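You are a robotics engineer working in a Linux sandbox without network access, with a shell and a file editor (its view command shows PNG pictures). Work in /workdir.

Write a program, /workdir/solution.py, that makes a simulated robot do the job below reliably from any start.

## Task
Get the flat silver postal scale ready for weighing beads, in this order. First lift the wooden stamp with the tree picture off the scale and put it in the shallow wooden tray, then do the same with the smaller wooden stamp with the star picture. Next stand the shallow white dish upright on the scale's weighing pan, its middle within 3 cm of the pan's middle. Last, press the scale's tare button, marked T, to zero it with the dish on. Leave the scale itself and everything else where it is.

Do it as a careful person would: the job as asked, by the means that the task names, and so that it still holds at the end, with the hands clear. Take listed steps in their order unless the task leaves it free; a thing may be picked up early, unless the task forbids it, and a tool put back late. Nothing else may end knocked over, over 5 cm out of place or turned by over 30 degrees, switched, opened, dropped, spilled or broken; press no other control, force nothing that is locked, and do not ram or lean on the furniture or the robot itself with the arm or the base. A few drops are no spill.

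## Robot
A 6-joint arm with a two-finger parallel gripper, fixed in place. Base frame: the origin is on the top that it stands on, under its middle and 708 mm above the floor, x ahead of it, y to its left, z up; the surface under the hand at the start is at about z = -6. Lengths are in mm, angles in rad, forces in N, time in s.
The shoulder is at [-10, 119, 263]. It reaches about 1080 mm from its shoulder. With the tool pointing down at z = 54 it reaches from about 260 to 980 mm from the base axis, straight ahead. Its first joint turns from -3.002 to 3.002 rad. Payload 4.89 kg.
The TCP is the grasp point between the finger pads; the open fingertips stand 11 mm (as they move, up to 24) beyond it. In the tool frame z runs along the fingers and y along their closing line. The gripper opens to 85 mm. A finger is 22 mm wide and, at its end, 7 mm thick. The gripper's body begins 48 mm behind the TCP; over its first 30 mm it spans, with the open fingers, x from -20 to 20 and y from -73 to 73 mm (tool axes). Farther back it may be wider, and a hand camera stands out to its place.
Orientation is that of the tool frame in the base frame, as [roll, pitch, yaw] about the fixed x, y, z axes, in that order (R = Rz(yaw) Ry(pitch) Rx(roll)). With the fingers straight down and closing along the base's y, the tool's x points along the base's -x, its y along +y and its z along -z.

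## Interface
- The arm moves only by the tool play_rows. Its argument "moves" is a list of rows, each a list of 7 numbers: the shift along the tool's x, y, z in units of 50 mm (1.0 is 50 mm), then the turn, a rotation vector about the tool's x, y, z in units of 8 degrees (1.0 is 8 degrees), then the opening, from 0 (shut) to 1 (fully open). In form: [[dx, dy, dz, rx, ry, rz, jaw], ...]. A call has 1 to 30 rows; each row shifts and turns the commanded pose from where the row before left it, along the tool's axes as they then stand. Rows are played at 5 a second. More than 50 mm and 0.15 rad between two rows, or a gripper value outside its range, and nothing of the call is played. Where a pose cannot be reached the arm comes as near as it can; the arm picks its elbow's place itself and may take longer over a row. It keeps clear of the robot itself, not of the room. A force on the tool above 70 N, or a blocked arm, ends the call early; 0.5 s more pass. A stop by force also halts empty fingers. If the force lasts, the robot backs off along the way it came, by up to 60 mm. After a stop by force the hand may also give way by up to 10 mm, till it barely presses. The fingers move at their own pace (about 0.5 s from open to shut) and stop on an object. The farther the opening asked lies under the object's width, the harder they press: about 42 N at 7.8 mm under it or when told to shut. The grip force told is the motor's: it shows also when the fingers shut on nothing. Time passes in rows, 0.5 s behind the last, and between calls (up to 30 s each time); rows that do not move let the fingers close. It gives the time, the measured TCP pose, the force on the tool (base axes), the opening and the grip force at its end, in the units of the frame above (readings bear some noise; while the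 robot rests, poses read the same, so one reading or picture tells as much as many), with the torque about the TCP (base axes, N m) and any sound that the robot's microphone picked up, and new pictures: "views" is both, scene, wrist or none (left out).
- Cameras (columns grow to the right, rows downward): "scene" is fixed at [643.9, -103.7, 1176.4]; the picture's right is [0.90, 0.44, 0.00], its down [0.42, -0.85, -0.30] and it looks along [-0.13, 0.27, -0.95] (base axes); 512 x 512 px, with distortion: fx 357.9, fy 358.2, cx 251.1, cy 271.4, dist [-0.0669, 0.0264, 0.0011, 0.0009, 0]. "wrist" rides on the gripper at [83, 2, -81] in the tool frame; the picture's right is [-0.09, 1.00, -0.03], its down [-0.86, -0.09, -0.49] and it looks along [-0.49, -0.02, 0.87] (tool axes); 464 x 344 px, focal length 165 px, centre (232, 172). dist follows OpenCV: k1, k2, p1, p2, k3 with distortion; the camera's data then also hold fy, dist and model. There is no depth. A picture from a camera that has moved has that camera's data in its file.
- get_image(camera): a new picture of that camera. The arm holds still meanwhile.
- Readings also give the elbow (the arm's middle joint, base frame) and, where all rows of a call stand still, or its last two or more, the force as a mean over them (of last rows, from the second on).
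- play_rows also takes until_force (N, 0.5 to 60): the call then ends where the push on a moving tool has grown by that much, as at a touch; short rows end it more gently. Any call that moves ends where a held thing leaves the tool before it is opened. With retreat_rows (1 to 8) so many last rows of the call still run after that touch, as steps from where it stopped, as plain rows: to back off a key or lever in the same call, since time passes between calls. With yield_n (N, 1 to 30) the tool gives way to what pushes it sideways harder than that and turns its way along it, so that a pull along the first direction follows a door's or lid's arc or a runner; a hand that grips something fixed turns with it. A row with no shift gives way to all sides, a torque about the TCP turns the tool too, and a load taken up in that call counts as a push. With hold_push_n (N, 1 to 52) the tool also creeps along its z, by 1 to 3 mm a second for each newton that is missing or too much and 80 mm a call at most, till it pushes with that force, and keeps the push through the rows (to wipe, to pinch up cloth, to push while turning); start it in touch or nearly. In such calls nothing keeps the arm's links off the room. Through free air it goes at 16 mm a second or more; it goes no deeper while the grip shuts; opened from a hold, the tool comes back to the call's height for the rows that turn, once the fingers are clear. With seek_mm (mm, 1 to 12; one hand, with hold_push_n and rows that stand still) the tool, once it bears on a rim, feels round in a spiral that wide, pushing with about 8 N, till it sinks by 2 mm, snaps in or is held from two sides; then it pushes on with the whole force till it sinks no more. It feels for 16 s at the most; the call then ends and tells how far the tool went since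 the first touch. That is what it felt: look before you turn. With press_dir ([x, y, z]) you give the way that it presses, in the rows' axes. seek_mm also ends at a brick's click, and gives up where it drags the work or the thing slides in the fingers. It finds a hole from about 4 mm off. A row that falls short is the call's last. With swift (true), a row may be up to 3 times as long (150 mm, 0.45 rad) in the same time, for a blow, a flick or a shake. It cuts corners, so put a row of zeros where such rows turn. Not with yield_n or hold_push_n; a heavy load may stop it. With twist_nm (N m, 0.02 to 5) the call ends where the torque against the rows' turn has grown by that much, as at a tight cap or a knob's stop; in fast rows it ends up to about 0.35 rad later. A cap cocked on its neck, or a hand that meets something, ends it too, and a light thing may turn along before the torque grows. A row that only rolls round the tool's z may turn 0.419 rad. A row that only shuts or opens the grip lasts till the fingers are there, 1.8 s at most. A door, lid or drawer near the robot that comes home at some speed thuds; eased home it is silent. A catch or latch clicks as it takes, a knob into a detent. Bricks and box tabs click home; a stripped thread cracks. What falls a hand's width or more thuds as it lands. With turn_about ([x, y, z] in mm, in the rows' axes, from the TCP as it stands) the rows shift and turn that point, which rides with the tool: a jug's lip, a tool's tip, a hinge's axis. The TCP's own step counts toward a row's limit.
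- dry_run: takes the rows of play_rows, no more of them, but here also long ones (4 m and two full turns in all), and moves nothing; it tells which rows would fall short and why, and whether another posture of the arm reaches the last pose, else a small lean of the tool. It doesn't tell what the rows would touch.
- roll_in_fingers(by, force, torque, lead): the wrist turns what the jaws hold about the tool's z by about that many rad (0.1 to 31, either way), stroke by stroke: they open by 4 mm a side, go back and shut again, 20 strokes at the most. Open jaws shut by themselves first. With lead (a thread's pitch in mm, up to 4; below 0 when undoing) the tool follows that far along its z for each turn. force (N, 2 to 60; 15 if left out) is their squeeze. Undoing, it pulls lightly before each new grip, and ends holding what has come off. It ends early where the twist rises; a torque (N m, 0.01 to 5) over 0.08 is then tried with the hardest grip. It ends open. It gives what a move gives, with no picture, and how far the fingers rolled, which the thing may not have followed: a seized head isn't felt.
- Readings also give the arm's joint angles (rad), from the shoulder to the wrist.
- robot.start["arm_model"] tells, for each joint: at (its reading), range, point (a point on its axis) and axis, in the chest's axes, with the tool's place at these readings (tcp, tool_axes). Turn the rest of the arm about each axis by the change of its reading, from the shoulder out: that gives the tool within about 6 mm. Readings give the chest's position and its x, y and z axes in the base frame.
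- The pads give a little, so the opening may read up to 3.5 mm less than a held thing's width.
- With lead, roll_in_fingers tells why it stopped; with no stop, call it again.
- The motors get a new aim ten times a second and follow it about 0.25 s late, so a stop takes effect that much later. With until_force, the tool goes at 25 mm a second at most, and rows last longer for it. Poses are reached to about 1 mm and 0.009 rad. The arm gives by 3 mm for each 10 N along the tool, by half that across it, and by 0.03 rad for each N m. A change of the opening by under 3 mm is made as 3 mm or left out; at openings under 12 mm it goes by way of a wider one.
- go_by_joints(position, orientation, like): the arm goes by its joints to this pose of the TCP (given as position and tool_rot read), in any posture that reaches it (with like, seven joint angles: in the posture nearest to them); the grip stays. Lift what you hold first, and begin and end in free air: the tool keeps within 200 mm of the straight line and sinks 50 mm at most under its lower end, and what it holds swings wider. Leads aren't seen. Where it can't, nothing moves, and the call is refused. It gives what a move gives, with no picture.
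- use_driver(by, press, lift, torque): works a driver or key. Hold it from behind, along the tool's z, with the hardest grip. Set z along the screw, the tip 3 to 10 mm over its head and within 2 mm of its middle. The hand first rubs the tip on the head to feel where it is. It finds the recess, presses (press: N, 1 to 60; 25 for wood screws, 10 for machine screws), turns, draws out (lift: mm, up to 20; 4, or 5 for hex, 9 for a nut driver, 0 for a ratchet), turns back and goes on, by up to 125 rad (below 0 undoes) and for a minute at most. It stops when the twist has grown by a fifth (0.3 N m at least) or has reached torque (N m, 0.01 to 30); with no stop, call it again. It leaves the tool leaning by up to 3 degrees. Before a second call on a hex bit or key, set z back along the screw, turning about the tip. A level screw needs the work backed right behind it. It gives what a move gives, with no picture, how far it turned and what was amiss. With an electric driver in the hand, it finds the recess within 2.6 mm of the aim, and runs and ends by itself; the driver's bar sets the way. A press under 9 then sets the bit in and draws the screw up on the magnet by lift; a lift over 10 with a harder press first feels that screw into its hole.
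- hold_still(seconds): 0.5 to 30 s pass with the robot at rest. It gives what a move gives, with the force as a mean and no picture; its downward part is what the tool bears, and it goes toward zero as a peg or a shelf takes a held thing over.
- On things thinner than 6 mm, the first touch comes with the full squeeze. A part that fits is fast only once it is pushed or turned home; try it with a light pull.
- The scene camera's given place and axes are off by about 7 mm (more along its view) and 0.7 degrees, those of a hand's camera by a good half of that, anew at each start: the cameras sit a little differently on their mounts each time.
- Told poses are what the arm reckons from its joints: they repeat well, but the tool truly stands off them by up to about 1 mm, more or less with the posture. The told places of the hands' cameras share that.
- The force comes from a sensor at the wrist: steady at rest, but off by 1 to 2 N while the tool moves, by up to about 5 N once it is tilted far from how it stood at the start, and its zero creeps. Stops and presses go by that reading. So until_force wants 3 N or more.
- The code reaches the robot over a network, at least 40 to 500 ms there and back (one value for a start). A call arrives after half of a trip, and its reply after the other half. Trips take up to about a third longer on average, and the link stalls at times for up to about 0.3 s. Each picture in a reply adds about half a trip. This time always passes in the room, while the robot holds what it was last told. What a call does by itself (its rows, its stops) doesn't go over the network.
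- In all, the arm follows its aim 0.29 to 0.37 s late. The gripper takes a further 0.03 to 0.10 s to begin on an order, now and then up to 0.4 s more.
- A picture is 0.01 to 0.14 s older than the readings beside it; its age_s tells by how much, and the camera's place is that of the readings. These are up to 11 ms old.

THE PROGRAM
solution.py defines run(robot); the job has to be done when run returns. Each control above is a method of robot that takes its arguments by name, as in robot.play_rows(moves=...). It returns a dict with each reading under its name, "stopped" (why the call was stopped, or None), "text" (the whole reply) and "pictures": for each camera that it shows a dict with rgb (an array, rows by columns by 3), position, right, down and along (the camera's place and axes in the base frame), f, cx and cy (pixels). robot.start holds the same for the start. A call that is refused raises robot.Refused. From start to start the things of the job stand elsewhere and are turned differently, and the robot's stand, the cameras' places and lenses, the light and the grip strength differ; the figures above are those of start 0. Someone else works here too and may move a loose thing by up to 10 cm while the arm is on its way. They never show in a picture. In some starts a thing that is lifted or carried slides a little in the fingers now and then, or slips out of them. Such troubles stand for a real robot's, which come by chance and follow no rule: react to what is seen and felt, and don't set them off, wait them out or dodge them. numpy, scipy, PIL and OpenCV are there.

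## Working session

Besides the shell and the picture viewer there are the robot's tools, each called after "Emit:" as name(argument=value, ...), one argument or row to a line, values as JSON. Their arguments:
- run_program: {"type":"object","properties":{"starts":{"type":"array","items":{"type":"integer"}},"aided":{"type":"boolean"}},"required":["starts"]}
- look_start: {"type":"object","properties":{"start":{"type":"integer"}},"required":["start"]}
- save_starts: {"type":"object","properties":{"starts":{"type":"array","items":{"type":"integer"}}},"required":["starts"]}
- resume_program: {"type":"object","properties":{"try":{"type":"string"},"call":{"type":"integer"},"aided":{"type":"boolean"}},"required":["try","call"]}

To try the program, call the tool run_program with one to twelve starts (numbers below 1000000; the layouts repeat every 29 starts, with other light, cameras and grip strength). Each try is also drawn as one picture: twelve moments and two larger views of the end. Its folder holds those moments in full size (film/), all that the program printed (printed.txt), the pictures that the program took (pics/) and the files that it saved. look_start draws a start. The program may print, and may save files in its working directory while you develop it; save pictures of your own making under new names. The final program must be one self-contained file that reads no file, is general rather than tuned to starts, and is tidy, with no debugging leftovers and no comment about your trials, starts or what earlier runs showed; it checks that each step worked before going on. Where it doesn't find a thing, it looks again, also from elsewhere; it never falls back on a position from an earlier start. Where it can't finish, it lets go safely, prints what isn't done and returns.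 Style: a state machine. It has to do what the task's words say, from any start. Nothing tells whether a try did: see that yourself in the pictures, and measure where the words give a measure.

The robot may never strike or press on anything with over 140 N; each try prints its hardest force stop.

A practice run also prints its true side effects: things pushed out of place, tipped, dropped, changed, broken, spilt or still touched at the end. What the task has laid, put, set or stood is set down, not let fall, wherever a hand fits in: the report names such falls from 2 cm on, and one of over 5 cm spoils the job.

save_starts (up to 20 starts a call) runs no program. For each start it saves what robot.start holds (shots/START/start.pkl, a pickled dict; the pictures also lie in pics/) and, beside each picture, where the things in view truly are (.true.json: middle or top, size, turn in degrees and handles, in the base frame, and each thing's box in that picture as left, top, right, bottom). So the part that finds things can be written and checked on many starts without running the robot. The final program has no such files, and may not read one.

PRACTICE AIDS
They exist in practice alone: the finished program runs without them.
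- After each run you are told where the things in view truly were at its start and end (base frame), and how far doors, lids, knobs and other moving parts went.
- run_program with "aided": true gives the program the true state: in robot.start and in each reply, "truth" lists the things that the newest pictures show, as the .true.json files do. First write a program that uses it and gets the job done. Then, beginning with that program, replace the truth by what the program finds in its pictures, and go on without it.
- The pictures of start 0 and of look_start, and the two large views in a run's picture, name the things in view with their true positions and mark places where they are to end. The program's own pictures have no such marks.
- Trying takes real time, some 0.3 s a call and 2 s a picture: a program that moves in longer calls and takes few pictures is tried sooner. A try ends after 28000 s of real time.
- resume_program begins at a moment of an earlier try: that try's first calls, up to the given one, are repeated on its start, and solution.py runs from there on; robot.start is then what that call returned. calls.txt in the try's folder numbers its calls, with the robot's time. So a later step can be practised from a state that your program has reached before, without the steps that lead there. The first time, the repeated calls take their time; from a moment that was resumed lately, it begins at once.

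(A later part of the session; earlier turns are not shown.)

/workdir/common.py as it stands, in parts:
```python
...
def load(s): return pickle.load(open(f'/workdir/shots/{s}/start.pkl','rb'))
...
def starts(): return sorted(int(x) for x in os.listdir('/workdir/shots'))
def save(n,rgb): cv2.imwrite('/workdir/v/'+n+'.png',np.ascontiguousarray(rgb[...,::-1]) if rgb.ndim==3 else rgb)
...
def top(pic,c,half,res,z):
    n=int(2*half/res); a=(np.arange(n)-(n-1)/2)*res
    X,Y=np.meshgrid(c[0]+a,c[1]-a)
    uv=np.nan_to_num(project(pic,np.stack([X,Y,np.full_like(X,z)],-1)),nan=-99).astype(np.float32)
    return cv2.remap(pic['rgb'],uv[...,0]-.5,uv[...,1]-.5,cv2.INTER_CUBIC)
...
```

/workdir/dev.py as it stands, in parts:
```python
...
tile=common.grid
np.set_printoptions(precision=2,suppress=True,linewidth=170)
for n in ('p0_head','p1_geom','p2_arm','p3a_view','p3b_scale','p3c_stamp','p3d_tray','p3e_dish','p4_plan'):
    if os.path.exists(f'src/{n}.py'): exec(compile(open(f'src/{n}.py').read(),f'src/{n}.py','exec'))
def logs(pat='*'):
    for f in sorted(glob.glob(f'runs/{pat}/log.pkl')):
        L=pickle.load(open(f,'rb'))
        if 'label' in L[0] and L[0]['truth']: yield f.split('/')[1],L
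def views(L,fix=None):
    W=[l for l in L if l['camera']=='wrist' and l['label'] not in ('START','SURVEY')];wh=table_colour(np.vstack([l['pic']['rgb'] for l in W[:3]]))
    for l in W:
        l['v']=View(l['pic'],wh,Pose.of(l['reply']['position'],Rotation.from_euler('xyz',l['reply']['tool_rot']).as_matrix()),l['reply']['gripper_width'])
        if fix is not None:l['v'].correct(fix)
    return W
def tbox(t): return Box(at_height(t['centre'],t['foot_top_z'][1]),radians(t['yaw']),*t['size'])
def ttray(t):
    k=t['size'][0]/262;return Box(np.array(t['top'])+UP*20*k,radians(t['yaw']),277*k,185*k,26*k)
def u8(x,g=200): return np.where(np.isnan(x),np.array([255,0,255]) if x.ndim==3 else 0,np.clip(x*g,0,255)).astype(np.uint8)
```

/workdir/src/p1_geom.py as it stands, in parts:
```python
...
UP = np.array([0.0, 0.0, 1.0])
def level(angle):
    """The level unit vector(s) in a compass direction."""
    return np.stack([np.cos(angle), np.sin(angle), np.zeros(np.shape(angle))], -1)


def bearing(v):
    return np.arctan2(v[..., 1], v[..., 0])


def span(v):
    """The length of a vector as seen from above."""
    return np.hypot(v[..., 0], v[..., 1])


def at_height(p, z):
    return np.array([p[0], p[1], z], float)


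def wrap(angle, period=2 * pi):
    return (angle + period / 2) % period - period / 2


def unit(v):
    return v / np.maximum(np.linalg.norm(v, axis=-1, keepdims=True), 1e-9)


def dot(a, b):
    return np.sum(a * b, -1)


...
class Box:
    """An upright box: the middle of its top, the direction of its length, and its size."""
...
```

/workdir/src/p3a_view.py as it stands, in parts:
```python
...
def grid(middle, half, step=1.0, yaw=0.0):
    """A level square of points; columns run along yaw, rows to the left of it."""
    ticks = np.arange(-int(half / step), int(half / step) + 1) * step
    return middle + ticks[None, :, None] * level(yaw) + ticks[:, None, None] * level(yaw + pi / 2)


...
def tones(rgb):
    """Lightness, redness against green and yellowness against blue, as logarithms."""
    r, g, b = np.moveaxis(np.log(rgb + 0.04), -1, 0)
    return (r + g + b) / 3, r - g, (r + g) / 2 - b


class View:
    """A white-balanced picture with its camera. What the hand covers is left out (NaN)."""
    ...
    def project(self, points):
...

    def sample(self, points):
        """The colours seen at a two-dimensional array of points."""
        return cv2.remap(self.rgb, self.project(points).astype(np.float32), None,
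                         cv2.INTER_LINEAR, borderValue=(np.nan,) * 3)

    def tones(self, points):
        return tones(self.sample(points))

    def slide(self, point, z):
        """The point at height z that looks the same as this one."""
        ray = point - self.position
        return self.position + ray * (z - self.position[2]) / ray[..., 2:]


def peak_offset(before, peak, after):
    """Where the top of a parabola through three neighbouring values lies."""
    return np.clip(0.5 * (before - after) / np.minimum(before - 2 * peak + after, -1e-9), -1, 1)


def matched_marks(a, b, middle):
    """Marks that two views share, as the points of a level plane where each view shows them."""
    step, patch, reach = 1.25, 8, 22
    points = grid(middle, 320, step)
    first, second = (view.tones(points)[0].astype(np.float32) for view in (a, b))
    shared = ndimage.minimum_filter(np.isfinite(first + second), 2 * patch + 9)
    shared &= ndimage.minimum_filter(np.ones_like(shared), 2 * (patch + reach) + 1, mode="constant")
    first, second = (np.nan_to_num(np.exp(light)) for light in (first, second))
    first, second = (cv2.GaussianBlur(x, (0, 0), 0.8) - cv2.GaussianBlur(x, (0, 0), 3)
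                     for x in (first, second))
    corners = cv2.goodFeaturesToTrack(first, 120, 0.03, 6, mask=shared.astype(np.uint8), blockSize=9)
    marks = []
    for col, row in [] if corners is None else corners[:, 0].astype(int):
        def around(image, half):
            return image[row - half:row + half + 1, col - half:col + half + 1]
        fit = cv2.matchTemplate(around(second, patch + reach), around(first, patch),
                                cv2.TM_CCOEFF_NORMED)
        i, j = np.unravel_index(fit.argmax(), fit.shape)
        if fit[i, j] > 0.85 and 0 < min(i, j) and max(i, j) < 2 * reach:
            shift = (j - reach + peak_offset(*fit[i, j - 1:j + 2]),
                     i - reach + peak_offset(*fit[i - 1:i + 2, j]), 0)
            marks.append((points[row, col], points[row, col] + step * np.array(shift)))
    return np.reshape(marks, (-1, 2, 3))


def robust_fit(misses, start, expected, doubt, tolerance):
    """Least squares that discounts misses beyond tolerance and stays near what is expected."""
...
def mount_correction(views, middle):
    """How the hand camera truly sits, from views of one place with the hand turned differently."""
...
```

View /workdir/v/a.png

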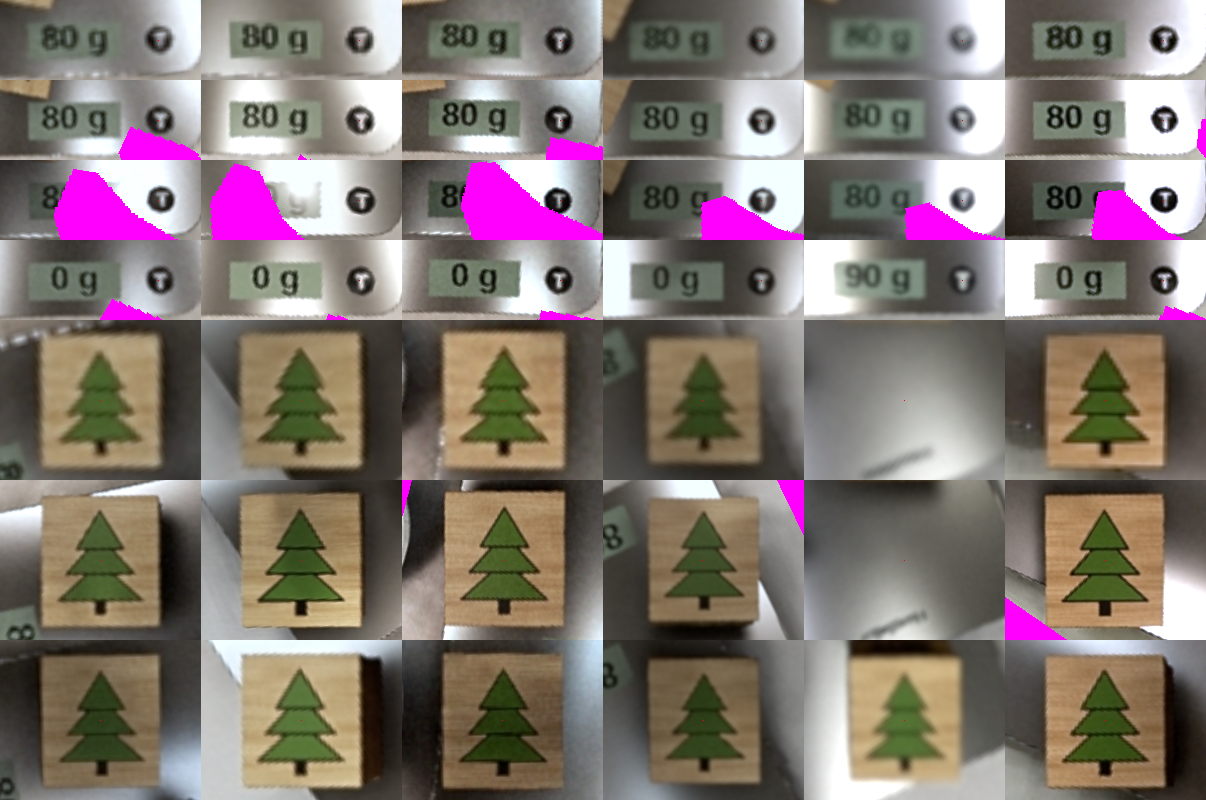

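```bash
cd /workdir; cat >> dev.py <<'E'
def fixed(n,L):
    f=f'runs/{n}/fix.npy'
    if not os.path.exists(f):
        W=views(L);pan=np.array(W[-1]['truth']['postal scale pan','top']['top'])
        np.save(f,mount_correction([l['v'] for l in W if l['label']=='FIND_SCALE'],pan+UP*5))
    return views(L,np.load(f))
E
cat > t_shape.py <<'E'
from dev import *
A={'tree':[], 'star':[], 'scale':[]}
for n,L in logs('011*'):
    W=fixed(n,L);p=W[-1]['truth']['postal scale pan','top'];pan=np.array(p['top']);k=p['size'][0]/135;y=radians(p['yaw'])
    print(n,k,[(l['label'][:8]) for l in W][:0], W[0]['truth']['tree stamp','centre']['size'],W[0]['truth']['star stamp','centre']['size'],W[0]['truth']['postal scale','centre']['size'])
    for l in W[1:4]:
        for s in ('tree','star'):
            b=tbox(l['truth'][s+' stamp','centre']);A[s].append(l['v'].sample(grid(b.top,(40 if s=='tree' else 20)*k+.001,k/(5 if s=='tree' else 10),b.yaw)))
    for l in W[:4]+W[-3:]:
        A['scale'].append(l['v'].sample(grid(pan-level(y+pi/2)*17*k,125*k+.001,k*.625,y)))
ims=[u8(np.nanmedian(a,0),260)[::-1].copy() for a in A.values()]
for im in ims:
    im[::50,::5]=(255,0,0);im[::5,::50]=(255,0,0)
save('a',np.hstack(ims))
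E
python t_shape.py 2>&1 | grep -v Warn
```

```text
011_start1 1.1111111111111112 [] [59.0, 66.0, 24.0] [39.0, 39.0, 24.0] [175.0, 226.0, 19.0]
011_start13 1.1333333333333333 [] [60.0, 67.0, 25.0] [40.0, 40.0, 25.0] [178.0, 230.0, 19.0]
011_start15 1.1555555555555554 [] [61.0, 68.0, 25.0] [41.0, 41.0, 25.0] [182.0, 235.0, 19.0]
011_start49 1.037037037037037 [] [55.0, 62.0, 23.0] [37.0, 37.0, 23.0] [164.0, 212.0, 17.0]
011_start50 1.0518518518518518 [] [55.0, 62.0, 23.0] [37.0, 37.0, 23.0] [165.0, 214.0, 17.0]
011_start8 1.125925925925926 [] [59.0, 67.0, 25.0] [40.0, 40.0, 25.0] [177.0, 229.0, 19.0]
```

View /workdir/v/a.png

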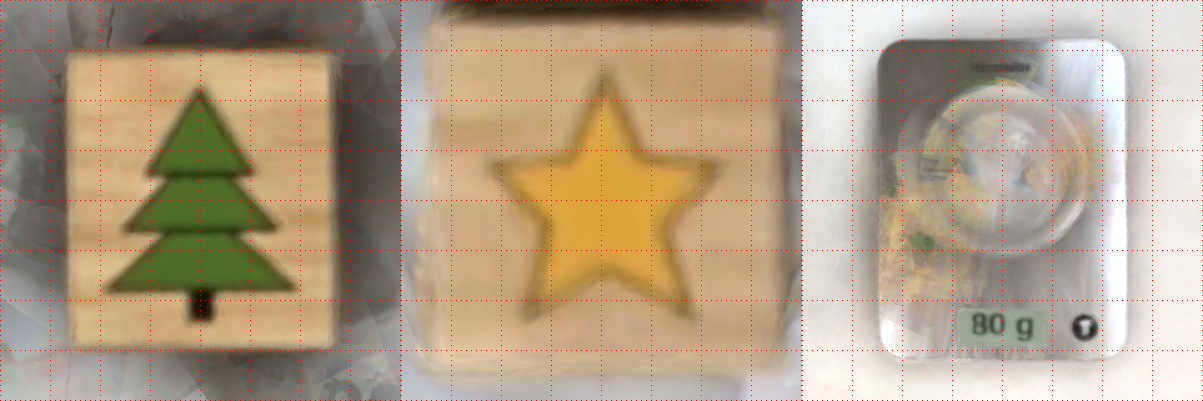

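```bash
cd /workdir; cat > t_a.py <<'E'
from dev import *
ims=[]
for n,L in list(logs('011*'))[1:5:1][:3]:
    W=fixed(n,L)
    g=lambda lab:[l for l in L if l['label']==lab and l['camera']=='wrist']
    ims+=[g('FIND_TRAY')[1]['pic']['rgb'],g('CHECK_STAMP')[-1]['pic']['rgb'],g('FIND_DISH')[0]['pic']['rgb'],g('CHECK_DISH')[1]['pic']['rgb']]
    T=W[0]['truth'];p=T['postal scale pan','top'];k=p['size'][0]/135;y=radians(p['yaw']);d=np.array(T['postal scale tare button','centre']['handles'][0])-p['top'];print(d@level(y)/k,d@level(y+pi/2)/k,d[2])
save('a',tile(ims,4))
E
python t_a.py
```

```text
51.179328250311464 -96.38923162004986 3.0
50.27357831556459 -96.20219369572352 2.0
51.092630281816476 -96.59522513375447 2.0
```

View /workdir/v/a.png

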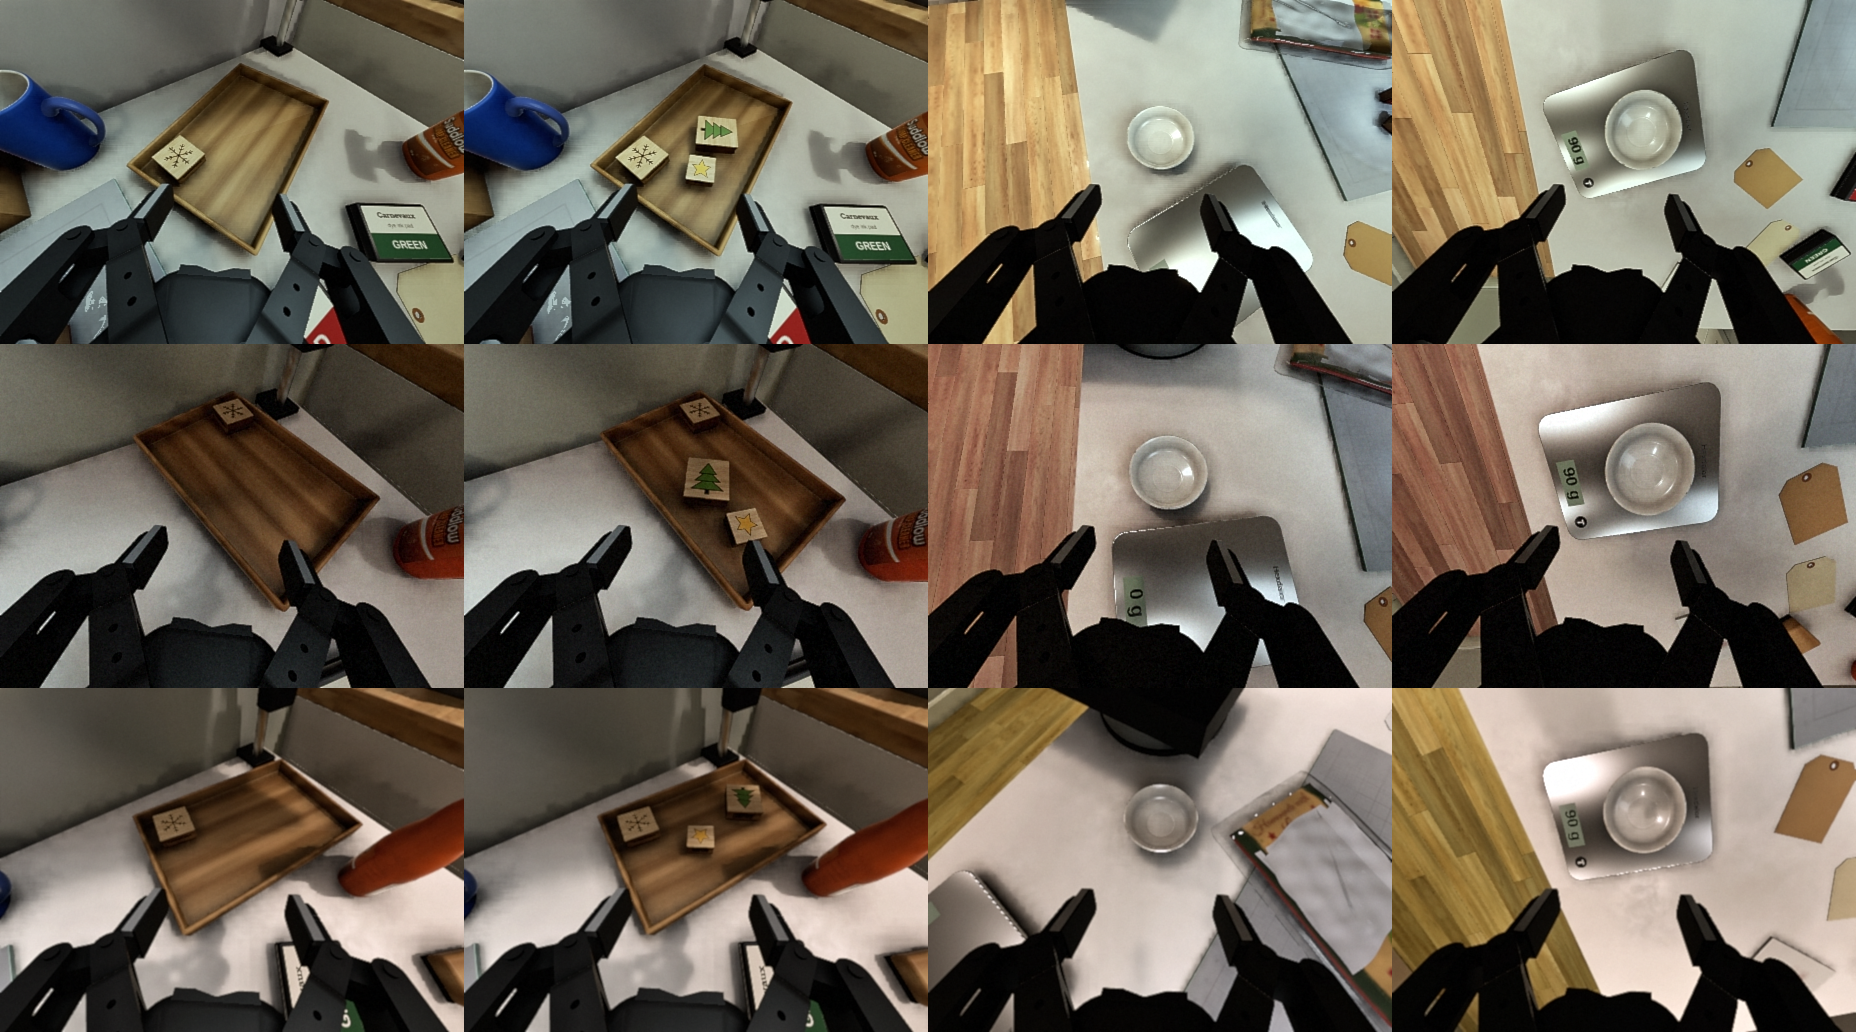

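```bash
cd /workdir; python - <<'E'
s=open('src/p3a_view.py').read()
s=s.replace('''    r, g, b = np.moveaxis(np.log(rgb + 0.04), -1, 0)
    return (r + g + b) / 3, r - g, (r + g) / 2 - b
''','''    r, g, b = np.moveaxis(np.log(rgb + 0.04), -1, 0)
    return np.stack([(r + g + b) / 3, r - g, (r + g) / 2 - b], -1)
''')
s=s.replace('''    def sample(self, points):
        """The colours seen at a two-dimensional array of points."""
        return cv2.remap(self.rgb, self.project(points).astype(np.float32), None,
                         cv2.INTER_LINEAR, borderValue=(np.nan,) * 3)

    def tones(self, points):
        return tones(self.sample(points))
''','''    def colours(self, pixels):
        return cv2.remap(self.rgb, pixels.astype(np.float32), None, cv2.INTER_LINEAR,
                         borderValue=(np.nan,) * 3)

    def tones(self, points):
        """The tones seen at a two-dimensional array of points."""
        return tones(self.colours(self.project(points)))

    def grain(self, points):
        """The size of a pixel there."""
        return np.abs((points - self.position) @ self.axes[:, 2]) / self.picture["f"]
''')
s=s.replace("view.tones(points)[0]","view.tones(points)[..., 0]")
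open('src/p3a_view.py','w').write(s)
s=open('dev.py').read()
s=s.replace("'p3b_scale','p3c_stamp','p3d_tray','p3e_dish'","'p3b_figure','p3c_things'")
s+='''View.sample=lambda s,p:s.colours(s.project(p))
def tsight(T,name):
    p=T['postal scale pan','top'];k=T['postal scale','centre']['size'][1]/203
    if name=='scale':
        y=radians(p['yaw']);return Sighting(SCALE,at_height(T['postal scale','centre']['centre'],p['top'][2]),y,k)
    if name=='tray':
        b=ttray(T['wooden stamp tray','top']);return Sighting(TRAY,b.top,b.yaw,b.length/277)
    t=T[{'tree':'tree stamp','star':'star stamp','dish':'bead dish'}[name],'centre']
    return Sighting({'tree':TREE,'star':STAR,'dish':DISH}[name],np.array(t['centre'])+UP*t['size'][2]/2,radians(t['yaw']),k)
def struth(s):
    T={}
    for c in ('wrist','scene'):
        for t in json.load(open(f'/workdir/shots/{s}/pics/000_{c}.true.json'))['things']: T[t['name'],'top' if 'top' in t else 'centre']=t
    return T
def draw(v,*S,zoom=1,crop=None):
    im=cv2.resize(u8(v.rgb),None,fx=zoom,fy=zoom,interpolation=cv2.INTER_CUBIC)
    for s,c in zip(S,[(255,0,0),(0,255,255),(0,0,255),(0,255,0)]):
        if s is None: continue
        for st in s.figure.strokes:
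            for x,y in ((v.project(s.at(st.shown(s,v)))+.5)*zoom).astype(int):
                if 0<=x<im.shape[1] and 0<=y<im.shape[0]: im[y,x]=c
    if crop:
        x,y=(v.project(S[0].top)*zoom).astype(int);im=cv2.getRectSubPix(im,(crop|1,crop|1),(int(x),int(y)))
    return im
'''
open('dev.py','w').write(s)
E
cat > src/p3b_figure.py <<'E'
# --------------------------------------------------------------------------- finding outlines

@dataclass(frozen=True, eq=False)
class Stroke:
    """An outline on a thing's top, as points with outward normals.

    Each tint weighs the change of tones from outside to inside so that 1 is a clear edge.
    With a drop it is a silhouette: sides that face the camera show that much lower.
    """
    points: np.ndarray
    normals: np.ndarray
    tints: np.ndarray
    drop: float = 0.0

    @staticmethod
    def along(corners, tints, drop=0.0, count=64):
        corners = np.insert(np.array(corners, float), 2, 0, axis=1)
        sides = np.roll(corners, -1, 0) - corners
        shares = np.ceil(count * span(sides) / span(sides).sum() - 0.01).astype(int)
        points = [corner + side * (i + 0.5) / share
                  for corner, side, share in zip(corners, sides, shares) for i in range(share)]
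        normals = np.repeat(unit(np.cross(sides, UP)), shares, 0)
        return Stroke(np.array(points), normals, np.array(tints, np.float32), drop)

    def shown(self, thing, view):
        facing = dot(self.normals @ thing.axes.T, view.position - thing.at(self.points)) > 0
        return self.points - np.outer(facing, UP * self.drop)


@dataclass(frozen=True, eq=False)
class Figure:
    """What a kind of thing looks like: its usual extent, its strokes and their symmetry."""
    name: str
    extent: tuple
    strokes: list
    symmetry: float = 2 * pi


@dataclass(frozen=True, eq=False)
class Sighting:
    """A thing as seen: the middle of its top, its turn, its size against the usual one."""
    figure: Figure
    top: np.ndarray
    yaw: float
    size: float
    tilt: tuple = (0.0, 0.0)
    match: float = 0.0

    @property
    def axes(self):
        turn = Rotation.from_rotvec([*self.tilt, 0]) * Rotation.from_rotvec(UP * self.yaw)
        return turn.as_matrix()

    @property
    def box(self):
        return Box(self.top, self.yaw, *np.multiply(self.figure.extent, self.size))

    def at(self, points):
        return self.top + self.size * np.asarray(points) @ self.axes.T


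def overall(scores):
    """One score from those of a figure's strokes; the worst counts most."""
    return (np.mean(scores, 0) + np.min(scores, 0)) / 2


def edge_field(image, width, tints):
    """The edges of a top view as complex numbers, up to 1 long, that point out of the tint.

    For several tints the angles are doubled, so that either way counts alike.
    """
    rows, cols = np.gradient(image @ tints.T, axis=(0, 1))
    edges = np.nan_to_num(-cols - 1j * rows)
    edges = np.take_along_axis(edges, np.abs(edges).argmax(-1)[..., None], -1)[..., 0] * width
    return (edges / np.sqrt(np.abs(edges) ** 2 + 0.5)) ** min(len(tints), 2)


def candidates(guess, view, reach, step, count=4):
    """The likeliest places of a thing within reach of a guess, at its height and size."""
    figure = guess.figure
    rim = int(0.75 * max(figure.extent) * guess.size / step) + 1
    points = grid(guess.top, reach + rim * step, step)
    image = cv2.GaussianBlur(view.tones(points), (3, 3), 0.8)
    width = 2.5 * np.hypot(1, view.grain(points) / step)

    def pairs(field):
        return np.dstack([field.real, field.imag]).astype(np.float32)

    def score(stroke, field, yaw):
        turned = replace(guess, yaw=yaw)
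        marks = view.slide(turned.at(stroke.shown(turned, view)), guess.top[2]) - guess.top
        cols, rows, _ = np.clip(marks.T / step, -rim, rim).round().astype(int) + rim
        kernel = np.zeros((2 * rim + 1,) * 2, complex)
        angles = (bearing(stroke.normals) + yaw) * min(len(stroke.tints), 2)
        np.add.at(kernel, (rows, cols), np.exp(1j * angles) / len(angles))
        return cv2.matchTemplate(field, pairs(kernel), cv2.TM_CCORR)

    fields = [(stroke, pairs(edge_field(image, width, stroke.tints))) for stroke in figure.strokes]
    yaws = np.linspace(0, figure.symmetry, int(figure.symmetry * rim / 3) + 1, endpoint=False)
    scores = np.array([overall([score(*field, yaw) for field in fields]) for yaw in yaws])
    peaks = np.argwhere((scores == ndimage.maximum_filter(scores, 5, mode="wrap")) & (scores > 0.1))
    peaks = peaks[np.argsort(-scores[tuple(peaks.T)])[:count]]
    return [replace(guess, top=points[i + rim, j + rim], yaw=yaws[turn], match=scores[turn, i, j])
            for turn, i, j in peaks]


def edges_near(thing, stroke, view, reach):
    """The edges that a view shows within reach of a stroke.

    Gives the stroke's points in view, their normals in the picture, the edges' pixels
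    and their contrast.
    """
    points = stroke.shown(thing, view)
    pixels = view.project(thing.at(points))
    tangents = view.project(thing.at(points + np.cross(UP, stroke.normals))) - pixels
    normals = unit(tangents[:, ::-1] * (-1, 1))
    reach = min(reach / view.grain(thing.top), 30) + 1.5
    steps = np.arange(-int(2 * reach) - 3, int(2 * reach) + 4) / 2
    across = pixels[:, None] + normals[:, None] * steps[:, None]
    profile = tones(sum(view.colours(across + side * unit(tangents)[:, None])
                        for side in (-1, 0, 1)) / 3)
    contrast = ((profile[:, :-4] - profile[:, 4:]) @ stroke.tints.T).max(-1)
    steps = steps[3:-3]
    in_view = np.isfinite(contrast[:, 1:-1][:, np.abs(steps) <= 0.5]).all(1)
    contrast = np.nan_to_num(contrast)
    before, here, after = contrast[:, :-2], contrast[:, 1:-1], contrast[:, 2:]
    here = np.where((here >= before) & (here >= after), np.maximum(here, 0), 0)
    best = np.arange(len(points)), (np.tanh(here / 2) / (1 + (steps / reach) ** 2)).argmax(1)
    offsets = steps[best[1]] + peak_offset(before[best], here[best], after[best]) / 2
    return [x[in_view] for x in (points, normals, pixels + normals * offsets[:, None], here[best])]


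def agreement(thing, view):
    """How well a view bears out a sighting, from 0 to 1."""
    scores = []
    for stroke in thing.figure.strokes:
        points, normals, edges, contrast = edges_near(thing, stroke, view, 0)
        misses = dot(view.project(thing.at(points)) - edges, normals)
        fits = np.minimum(contrast, 1) / (1 + (misses / 1.3) ** 4)
        scores.append(fits.sum() / max(len(fits), 0.4 * len(stroke.points)))
    return overall(scores)


def refined(thing, views, reach, rise=0.3, growth=0.005, tilt=0.002):
    """Fit a sighting to the edges in some views; height, size and tilt may be off by so much."""
    def varied(x):
        return replace(thing, top=x[:3], yaw=x[3], size=x[4], tilt=tuple(x[5:]))

    def misses(x):
        moved = varied(x)
        return np.concatenate([dot(view.project(moved.at(points)) - edges, normals)[contrast > 0.5]
                               for view, points, normals, edges, contrast in marks])

    x = expected = np.array([*thing.top, thing.yaw, thing.size, *thing.tilt])
    for part, tolerance in ((1, 2.5), (0.6, 1.5), (0.3, 0.8), (0, 0.6)):
        marks = [(view, *edges_near(varied(x), stroke, view, reach * part))
                 for view in views for stroke in thing.figure.strokes]
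        x = robust_fit(misses, x, expected, (20, 20, rise, 0.3, growth, tilt, tilt), tolerance)
    return replace(varied(x), match=np.median([agreement(varied(x), view) for view in views]))


E
cat > src/p3c_things.py <<'E'
# --------------------------------------------------------------------------- the things

def rectangle(length, width, middle=(0, 0)):
    return np.array([(1, -1), (1, 1), (-1, 1), (-1, -1)]) * (length / 2, width / 2) + middle


def circle(radius, middle=(0, 0)):
    return radius * level(np.linspace(0, 2 * pi, 64, endpoint=False))[:, :2] + middle


def mirrored(right_half):
    return right_half + [(-x, y) for x, y in right_half[::-1] if x]


def stamp_figure(name, extent, *picture):
    frame = Stroke.along(rectangle(*extent[:2]), [(6, 0, 0), (0, 0, 8)])
    return Figure(name, extent, [frame, *picture], 2 * pi if picture else pi)


TREE = stamp_figure("tree stamp", (53, 59, 22), Stroke.along(mirrored(
    [(19.5, -18.2), (7.5, -6.4), (15.5, -6.3), (5.5, 4.6), (11, 4.7), (0, 23)]), [(-1, -6, 0)]))
STAR = stamp_figure("star stamp", (35, 35, 22), Stroke.along(mirrored(
    [(0, -7.6), (8.5, -12), (5.7, -2.2), (11.8, 4), (3, 3.8), (0, 13)]), [(0, 0, 8)]))
BLOCK = stamp_figure("block", (47, 47, 22))
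PAN, DISPLAY, BUTTON = (0, 17, 0), (0, -79.5, 0), (51.3, -79.5, 2)
SCALE = Figure("scale", (157, 203, 17), [
    Stroke.along(rectangle(157, 203), [(6, 0, 0), (-6, 0, 0)]),
    Stroke.along(rectangle(55, 22, DISPLAY[:2]), [(0, -25, 12)]),
    Stroke.along(circle(8, BUTTON[:2]), [(-4, 0, 0)])])
TRAY = Figure("tray", (277, 185, 26), [Stroke.along(rectangle(277, 185), [(0, 5, 3)], 26)], pi)
DISH = Figure("dish", (91, 91, 29), [Stroke.along(circle(45.5), [(14, 0, 0), (-14, 0, 0)])], 0)


E
cat > t_spot.py <<'E'
from dev import *
name=sys.argv[1];step=float(sys.argv[2]);out=[];t0=time.time()
for s in starts():
    S=load(s);T=struth(s)
    try: t=tsight(T,name)
    except KeyError: out.append(f'{s}:hid');continue
    v=View(S['pictures']['scene'])
    known=name in('tray','dish')
    g=Sighting(t.figure,np.array([500,0,t.top[2] if known else 35.]),0,t.size if known else 1.08)
    C=candidates(g,v,800,step,12)
    d=np.array([span(c.top-t.top) for c in C]);lim=60 if name in('tray','scale') else 35
    r=np.flatnonzero(d<lim);w=np.flatnonzero(d>=lim)
    out.append(f"{s}:{r[0] if len(r) else 'X'}({C[r[0]].match if len(r) else 0:.2f}/{C[w[0]].match if len(w) else 0:.2f})")
print(name,step,' '.join(out),round((time.time()-t0)/60,2))
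E
python t_spot.py tree 3 & python t_spot.py tray 8; python t_spot.py dish 3; wait
```

```text
tray 8.0 0:hid 1:hid 2:hid 3:0(0.78/0.61) 4:0(0.94/0.60) 5:1(0.72/0.80) 6:0(0.82/0.65) 7:hid 8:0(0.80/0.65) 9:0(0.95/0.78) 10:hid 11:hid 12:0(0.71/0.53) 13:hid 14:0(0.97/0.61) 15:0(0.62/0.56) 16:hid 17:0(0.89/0.82) 18:hid 19:0(0.61/0.43) 20:1(0.78/0.79) 21:0(0.96/0.71) 22:hid 23:0(0.74/0.45) 24:0(0.72/0.56) 25:2(0.51/0.64) 26:hid 27:0(0.92/0.54) 28:0(0.84/0.72) 29:hid 30:0(0.64/0.50) 31:0(0.77/0.59) 32:0(0.68/0.54) 33:0(0.78/0.58) 34:hid 35:0(0.91/0.62) 36:hid 37:0(0.95/0.79) 38:hid 39:0(0.88/0.50) 47:hid 49:0(0.73/0.56) 50:0(0.96/0.61) 58:hid 61:0(0.85/0.52) 76:0(0.75/0.60) 79:hid 87:hid 90:0(0.78/0.63) 105:hid 108:0(0.72/0.53) 116:hid 119:0(0.91/0.66) 134:1(0.68/0.72) 137:0(0.62/0.59) 145:1(0.74/0.74) 148:hid 163:hid 174:hid 177:0(0.70/0.50) 0.09
dish 3.0 0:hid 1:hid 2:hid 3:0(0.80/0.66) 4:0(0.74/0.67) 5:0(0.70/0.67) 6:0(0.86/0.64) 7:hid 8:7(0.59/0.73) 9:0(0.81/0.70) 10:hid 11:hid 12:0(0.77/0.69) 13:hid 14:X(0.00/0.75) 15:X(0.00/0.83) 16:hid 17:0(0.87/0.62) 18:hid 19:X(0.00/0.72) 20:0(0.83/0.71) 21:1(0.65/0.80) 22:hid 23:0(0.87/0.68) 24:3(0.65/0.77) 25:0(0.78/0.67) 26:hid 27:0(0.84/0.71) 28:0(0.81/0.74) 29:hid 30:0(0.83/0.60) 31:0(0.86/0.67) 32:0(0.84/0.65) 33:0(0.82/0.78) 34:hid 35:0(0.85/0.69) 36:hid 37:0(0.83/0.70) 38:hid 39:0(0.78/0.74) 47:hid 49:9(0.58/0.72) 50:X(0.00/0.72) 58:hid 61:1(0.69/0.73) 76:1(0.69/0.75) 79:hid 87:hid 90:0(0.84/0.71) 105:hid 108:0(0.77/0.61) 116:hid 119:0(0.87/0.71) 134:1(0.70/0.71) 137:0(0.75/0.65) 145:0(0.72/0.70) 148:hid 163:hid 174:hid 177:0(0.84/0.63) 0.05
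tree 3.0 0:hid 1:hid 2:hid 3:0(0.61/0.51) 4:0(0.66/0.46) 5:0(0.62/0.45) 6:0(0.59/0.55) 7:hid 8:0(0.67/0.45) 9:0(0.67/0.47) 10:hid 11:hid 12:0(0.55/0.46) 13:hid 14:0(0.69/0.46) 15:0(0.62/0.45) 16:hid 17:0(0.64/0.42) 18:hid 19:0(0.66/0.42) 20:0(0.57/0.42) 21:0(0.64/0.45) 22:hid 23:0(0.64/0.44) 24:0(0.63/0.38) 25:0(0.61/0.38) 26:hid 27:0(0.56/0.45) 28:0(0.66/0.43) 29:hid 30:0(0.68/0.52) 31:0(0.68/0.46) 32:0(0.62/0.43) 33:0(0.70/0.40) 34:hid 35:0(0.66/0.42) 36:hid 37:0(0.67/0.48) 38:hid 39:0(0.66/0.44) 47:hid 49:0(0.58/0.45) 50:0(0.71/0.38) 58:hid 61:0(0.59/0.41) 76:0(0.73/0.52) 79:hid 87:hid 90:0(0.63/0.41) 105:hid 108:0(0.66/0.45) 116:hid 119:0(0.60/0.42) 134:0(0.74/0.45) 137:0(0.63/0.48) 145:0(0.64/0.43) 148:hid 163:hid 174:hid 177:0(0.59/0.49) 1.09
```

```bash
cd /workdir; cat >> src/p3b_figure.py <<'E'
def locate(guess, view, reach, **doubts):
    """The sighting within reach of a guess that fits a view best."""
    step = max(min(guess.figure.extent[:2]) / 40, 1.5)
    if guess.figure is SCALE: step = 2.5
    found = [refined(place, [view], 3 * step, **doubts)
             for place in candidates(guess, view, reach, step)]
    return max(found, key=lambda thing: thing.match, default=replace(guess, match=0.0))


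E
cat > t_fit.py <<'E'
from dev import *
def err(s,t): return f"{s.top-t.top} y{np.degrees(wrap(s.yaw-t.yaw,s.figure.symmetry or 1e-9)):.1f} k{s.size/t.size:.3f} m{s.match:.2f}"
np.set_printoptions(precision=1)
for n,L in logs('01[1]*'):
    W=views(L);T=W[0]['truth'];print(n)
    t=tsight(T,'scale');t0=time.time()
    s=locate(Sighting(SCALE,at_height(tsight(T,'tree').top,13),0,1.08),W[0]['v'],120,growth=.06);print(' first',err(s,t),round(time.time()-t0,1))
    W=fixed(n,L);G=lambda lab:[l for l in W if l['label']==lab];V=[l['v'] for l in G('FIND_SCALE')]
    s=refined(s,V,12,rise=8,growth=.05);print(' scale',err(s,t));k=s.size;tb=s.top[2]-17*k
    for nm in ('tree','star'):
        t=tsight(G('FIND_SCALE')[-1]['truth'],nm);t0=time.time()
        a=locate(Sighting(t.figure,s.top+UP*22*k,0,k),V[-1],130);print(' ',nm,err(a,t),'|',err(refined(a,V,3,rise=3,growth=.03),t),round(time.time()-t0,1))
    V=[l['v'] for l in G('FIND_TRAY')];t=tsight(G('FIND_TRAY')[-1]['truth'],'tray')
    a=locate(Sighting(TRAY,at_height(t.top+20,tb+26*k),0,k),V[0],100);print('  tray',err(a,t),'|',err(refined(a,V,6,rise=1,growth=.02),t))
    for lab,z in (('FIND_DISH',tb),('CHECK_DISH',s.top[2])):
        V=[l['v'] for l in G(lab)];t=tsight(G(lab)[-1]['truth'],'dish')
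        a=locate(Sighting(DISH,at_height(t.top+20,z+29*k),0,k),V[0],100);print('  dish',err(a,t),'|',err(refined(a,V,4,rise=2,growth=.02),t))
E
python t_fit.py
```

```text
011_start1
 first [ 4.1 -2.5 -2. ] y1.1 k0.987 m0.86 1.7
 scale [-0.4 -0.3  1.2] y0.9 k0.984 m0.82
  tree [ 0.4 -0.3  1.4] y0.3 k0.990 m0.87 | [ 0.3 -0.   0.5] y0.4 k0.998 m0.87 0.8
  star [-0.3 -0.1  1.6] y0.8 k0.997 m0.90 | [0.1 0.4 0.2] y1.0 k1.010 m0.87 0.7
  tray [-3.9  3.7  1.5] y0.4 k0.967 m0.92 | [-4.8  3.8  1.9] y0.4 k0.963 m0.96
  dish [ 1.2 -2.1  1.7] y-0.0 k1.000 m1.00 | [ 0.8 -1.  -0.6] y0.0 k1.015 m0.98
  dish [ 1.  -1.2  1.4] y-0.0 k1.003 m0.97 | [ 0.2  0.5 -2.2] y-0.0 k1.030 m0.98
011_start13
 first [ 0.3  2.  -3. ] y0.2 k0.987 m0.87 1.7
 scale [-0.2 -1.2  1.1] y-0.0 k0.989 m0.80
  tree [-0.1 -0.8  0.4] y0.5 k0.994 m0.91 | [ 0.3  0.1 -0.9] y0.6 k1.001 m0.92 0.9
  star [ 0.6 -1.1  0.6] y0.1 k1.000 m0.92 | [ 0.6 -0.5 -1.1] y0.6 k1.017 m0.91 0.6
  tray [-2.2 -0.4  0.3] y0.6 k0.976 m0.91 | [-2.6 -0.1  0.4] y0.8 k0.972 m0.87
  dish [ 1.5 -1.5  0.4] y0.0 k1.001 m1.00 | [ 0.9 -0.5 -1.7] y0.0 k1.018 m1.00
  dish [ 1.5 -1.3  0.5] y0.0 k1.002 m0.98 | [ 0.6 -0.3 -2. ] y0.0 k1.027 m0.95
011_start15
 first [ 8.9 -9.5 -6. ] y-1.2 k0.938 m0.72 1.8
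 scale [ 1.3 -0.8 -2.5] y-0.9 k0.990 m0.82
  tree [ 0.8  0.6 -1.7] y0.0 k0.995 m0.90 | [ 0.4  0.6 -2.4] y-0.1 k1.001 m0.89 0.8
  star [ 1.2 -0.  -1.5] y-0.6 k1.000 m0.84 | [ 0.9  0.7 -3.3] y-0.6 k1.010 m0.84 0.6
  tray [ 2.1 -2.7 -2.5] y-0.3 k0.981 m0.90 | [ 2.1 -2.2 -3. ] y0.1 k0.981 m0.91
  dish [ 1.   0.5 -2.4] y0.0 k1.004 m0.99 | [ 1.1  0.3 -1.9] y0.0 k1.008 m0.99
  dish [ 0.1  0.3 -1.9] y-0.0 k1.006 m0.96 | [ 0.1 -0.2 -1.7] y0.0 k1.011 m0.95
011_start49
 first [-2.7 -0.5  3. ] y0.9 k0.991 m0.77 1.7
 scale [-0.7 -0.9 -0.1] y0.0 k0.989 m0.75
  tree [ 0.1 -0.   0.3] y0.7 k0.998 m0.78 | [-0.2  0.1  0.1] y0.5 k1.001 m0.77 0.8
  star [-0.7  0.5  0.4] y0.6 k0.999 m0.87 | [-0.8  0.6  0. ] y0.4 k1.007 m0.85 0.6
  tray [-3.8 -0.9 -0. ] y-0.2 k0.969 m0.93 | [-5.1 -1.9  1.1] y0.1 k0.963 m0.92
  dish [-1.7  0.5  0.3] y-0.0 k0.991 m0.86 | [-2.  -1.3 -0.5] y-0.0 k0.987 m0.91
  dish [-2.3  0.5 -0.1] y0.0 k0.990 m0.90 | [-2.6  1.6 -1.5] y0.0 k0.995 m0.86
011_start50
 first [-1.4  4.3  4. ] y-0.1 k0.972 m0.75 1.6
 scale [ 0.1 -0.1 -0.2] y-0.2 k0.988 m0.75
  tree [-0.6  0.1  0.6] y0.7 k1.003 m0.78 | [-0.6  0.5 -0.1] y0.4 k1.020 m0.38 0.8
  star [-0.4  0.1  0.5] y-0.2 k0.997 m0.90 | [-0.   0.4 -0.1] y-0.4 k1.013 m0.82 0.6
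  tray [-3.1  1.2 -0.3] y0.5 k0.963 m0.98 | [-5.7  0.8  1.4] y0.5 k0.955 m0.90
  dish [-2.1  0.2 -0.2] y0.0 k0.988 m0.86 | [-2.3  0.9 -1.3] y0.0 k0.991 m0.76
  dish [-0.1  2.2 -0.4] y0.0 k0.988 m0.86 | [ 1.1  0.1 -1.3] y-0.0 k1.028 m0.89
011_start8
 first [-0.2 -3.  -3. ] y0.8 k1.014 m0.73 1.5
 scale [-0.3 -0.6  0.6] y0.6 k0.991 m0.77
  tree [-0.3  0.2 -0.2] y0.6 k0.997 m0.91 | [-0.   0.4 -0.8] y0.5 k0.995 m0.91 0.7
  star [-0.2  0.4 -0.3] y0.3 k0.994 m0.84 | [ 0.4  0.7 -1.3] y0.2 k1.003 m0.83 0.6
  tray [-2.2 -0.7 -0.2] y0.7 k0.979 m0.87 | [-1.7 -1.6 -0.6] y0.8 k0.980 m0.89
  dish [ 0.2 -1.  -0.3] y-0.0 k1.002 m1.00 | [-0.1 -0.2 -1.9] y-0.0 k1.016 m1.00
  dish [ 0.2 -1.3 -0.1] y0.0 k1.007 m0.94 | [ 0.  -0.5 -1.7] y-0.0 k1.019 m0.97
```

```bash
cd /workdir; cat > t_a.py <<'E'
from dev import *
ims=[]
for n,L in list(logs('011_start1'))+list(logs('011_start49')):
    W=fixed(n,L);G=lambda lab:[l for l in W if l['label']==lab]
    V=[l['v'] for l in G('FIND_TRAY')];t=tsight(G('FIND_TRAY')[-1]['truth'],'tray');print(G('FIND_TRAY')[-1]['truth']['wooden stamp tray','top'],G('FIND_TRAY')[-1]['truth'].get(('wooden stamp tray','centre')))
    a=refined(t,V,6,rise=1,growth=.02)
    ims+=[draw(V[1],t,a,zoom=3,crop=760)[130:720]]
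save('a',tile(ims,2))
E
python t_a.py
```

```text
{'name': 'wooden stamp tray', 'top': [1108.0, -139.0, 2.0], 'size': [292.0, 189.0], 'yaw': -58.0} {'name': 'wooden stamp tray', 'centre': [1108.0, -139.0, 10.0], 'size': [309.0, 206.0, 29.0], 'yaw': -58.0, 'tilt': 0, 'foot_top_z': [-4.0, 25.0]}
{'name': 'wooden stamp tray', 'top': [836.0, 625.0, -2.0], 'size': [273.0, 177.0], 'yaw': -9.0} {'name': 'wooden stamp tray', 'centre': [836.0, 625.0, 6.0], 'size': [289.0, 192.0, 27.0], 'yaw': -9.0, 'tilt': 0, 'foot_top_z': [-8.0, 19.0]}
```

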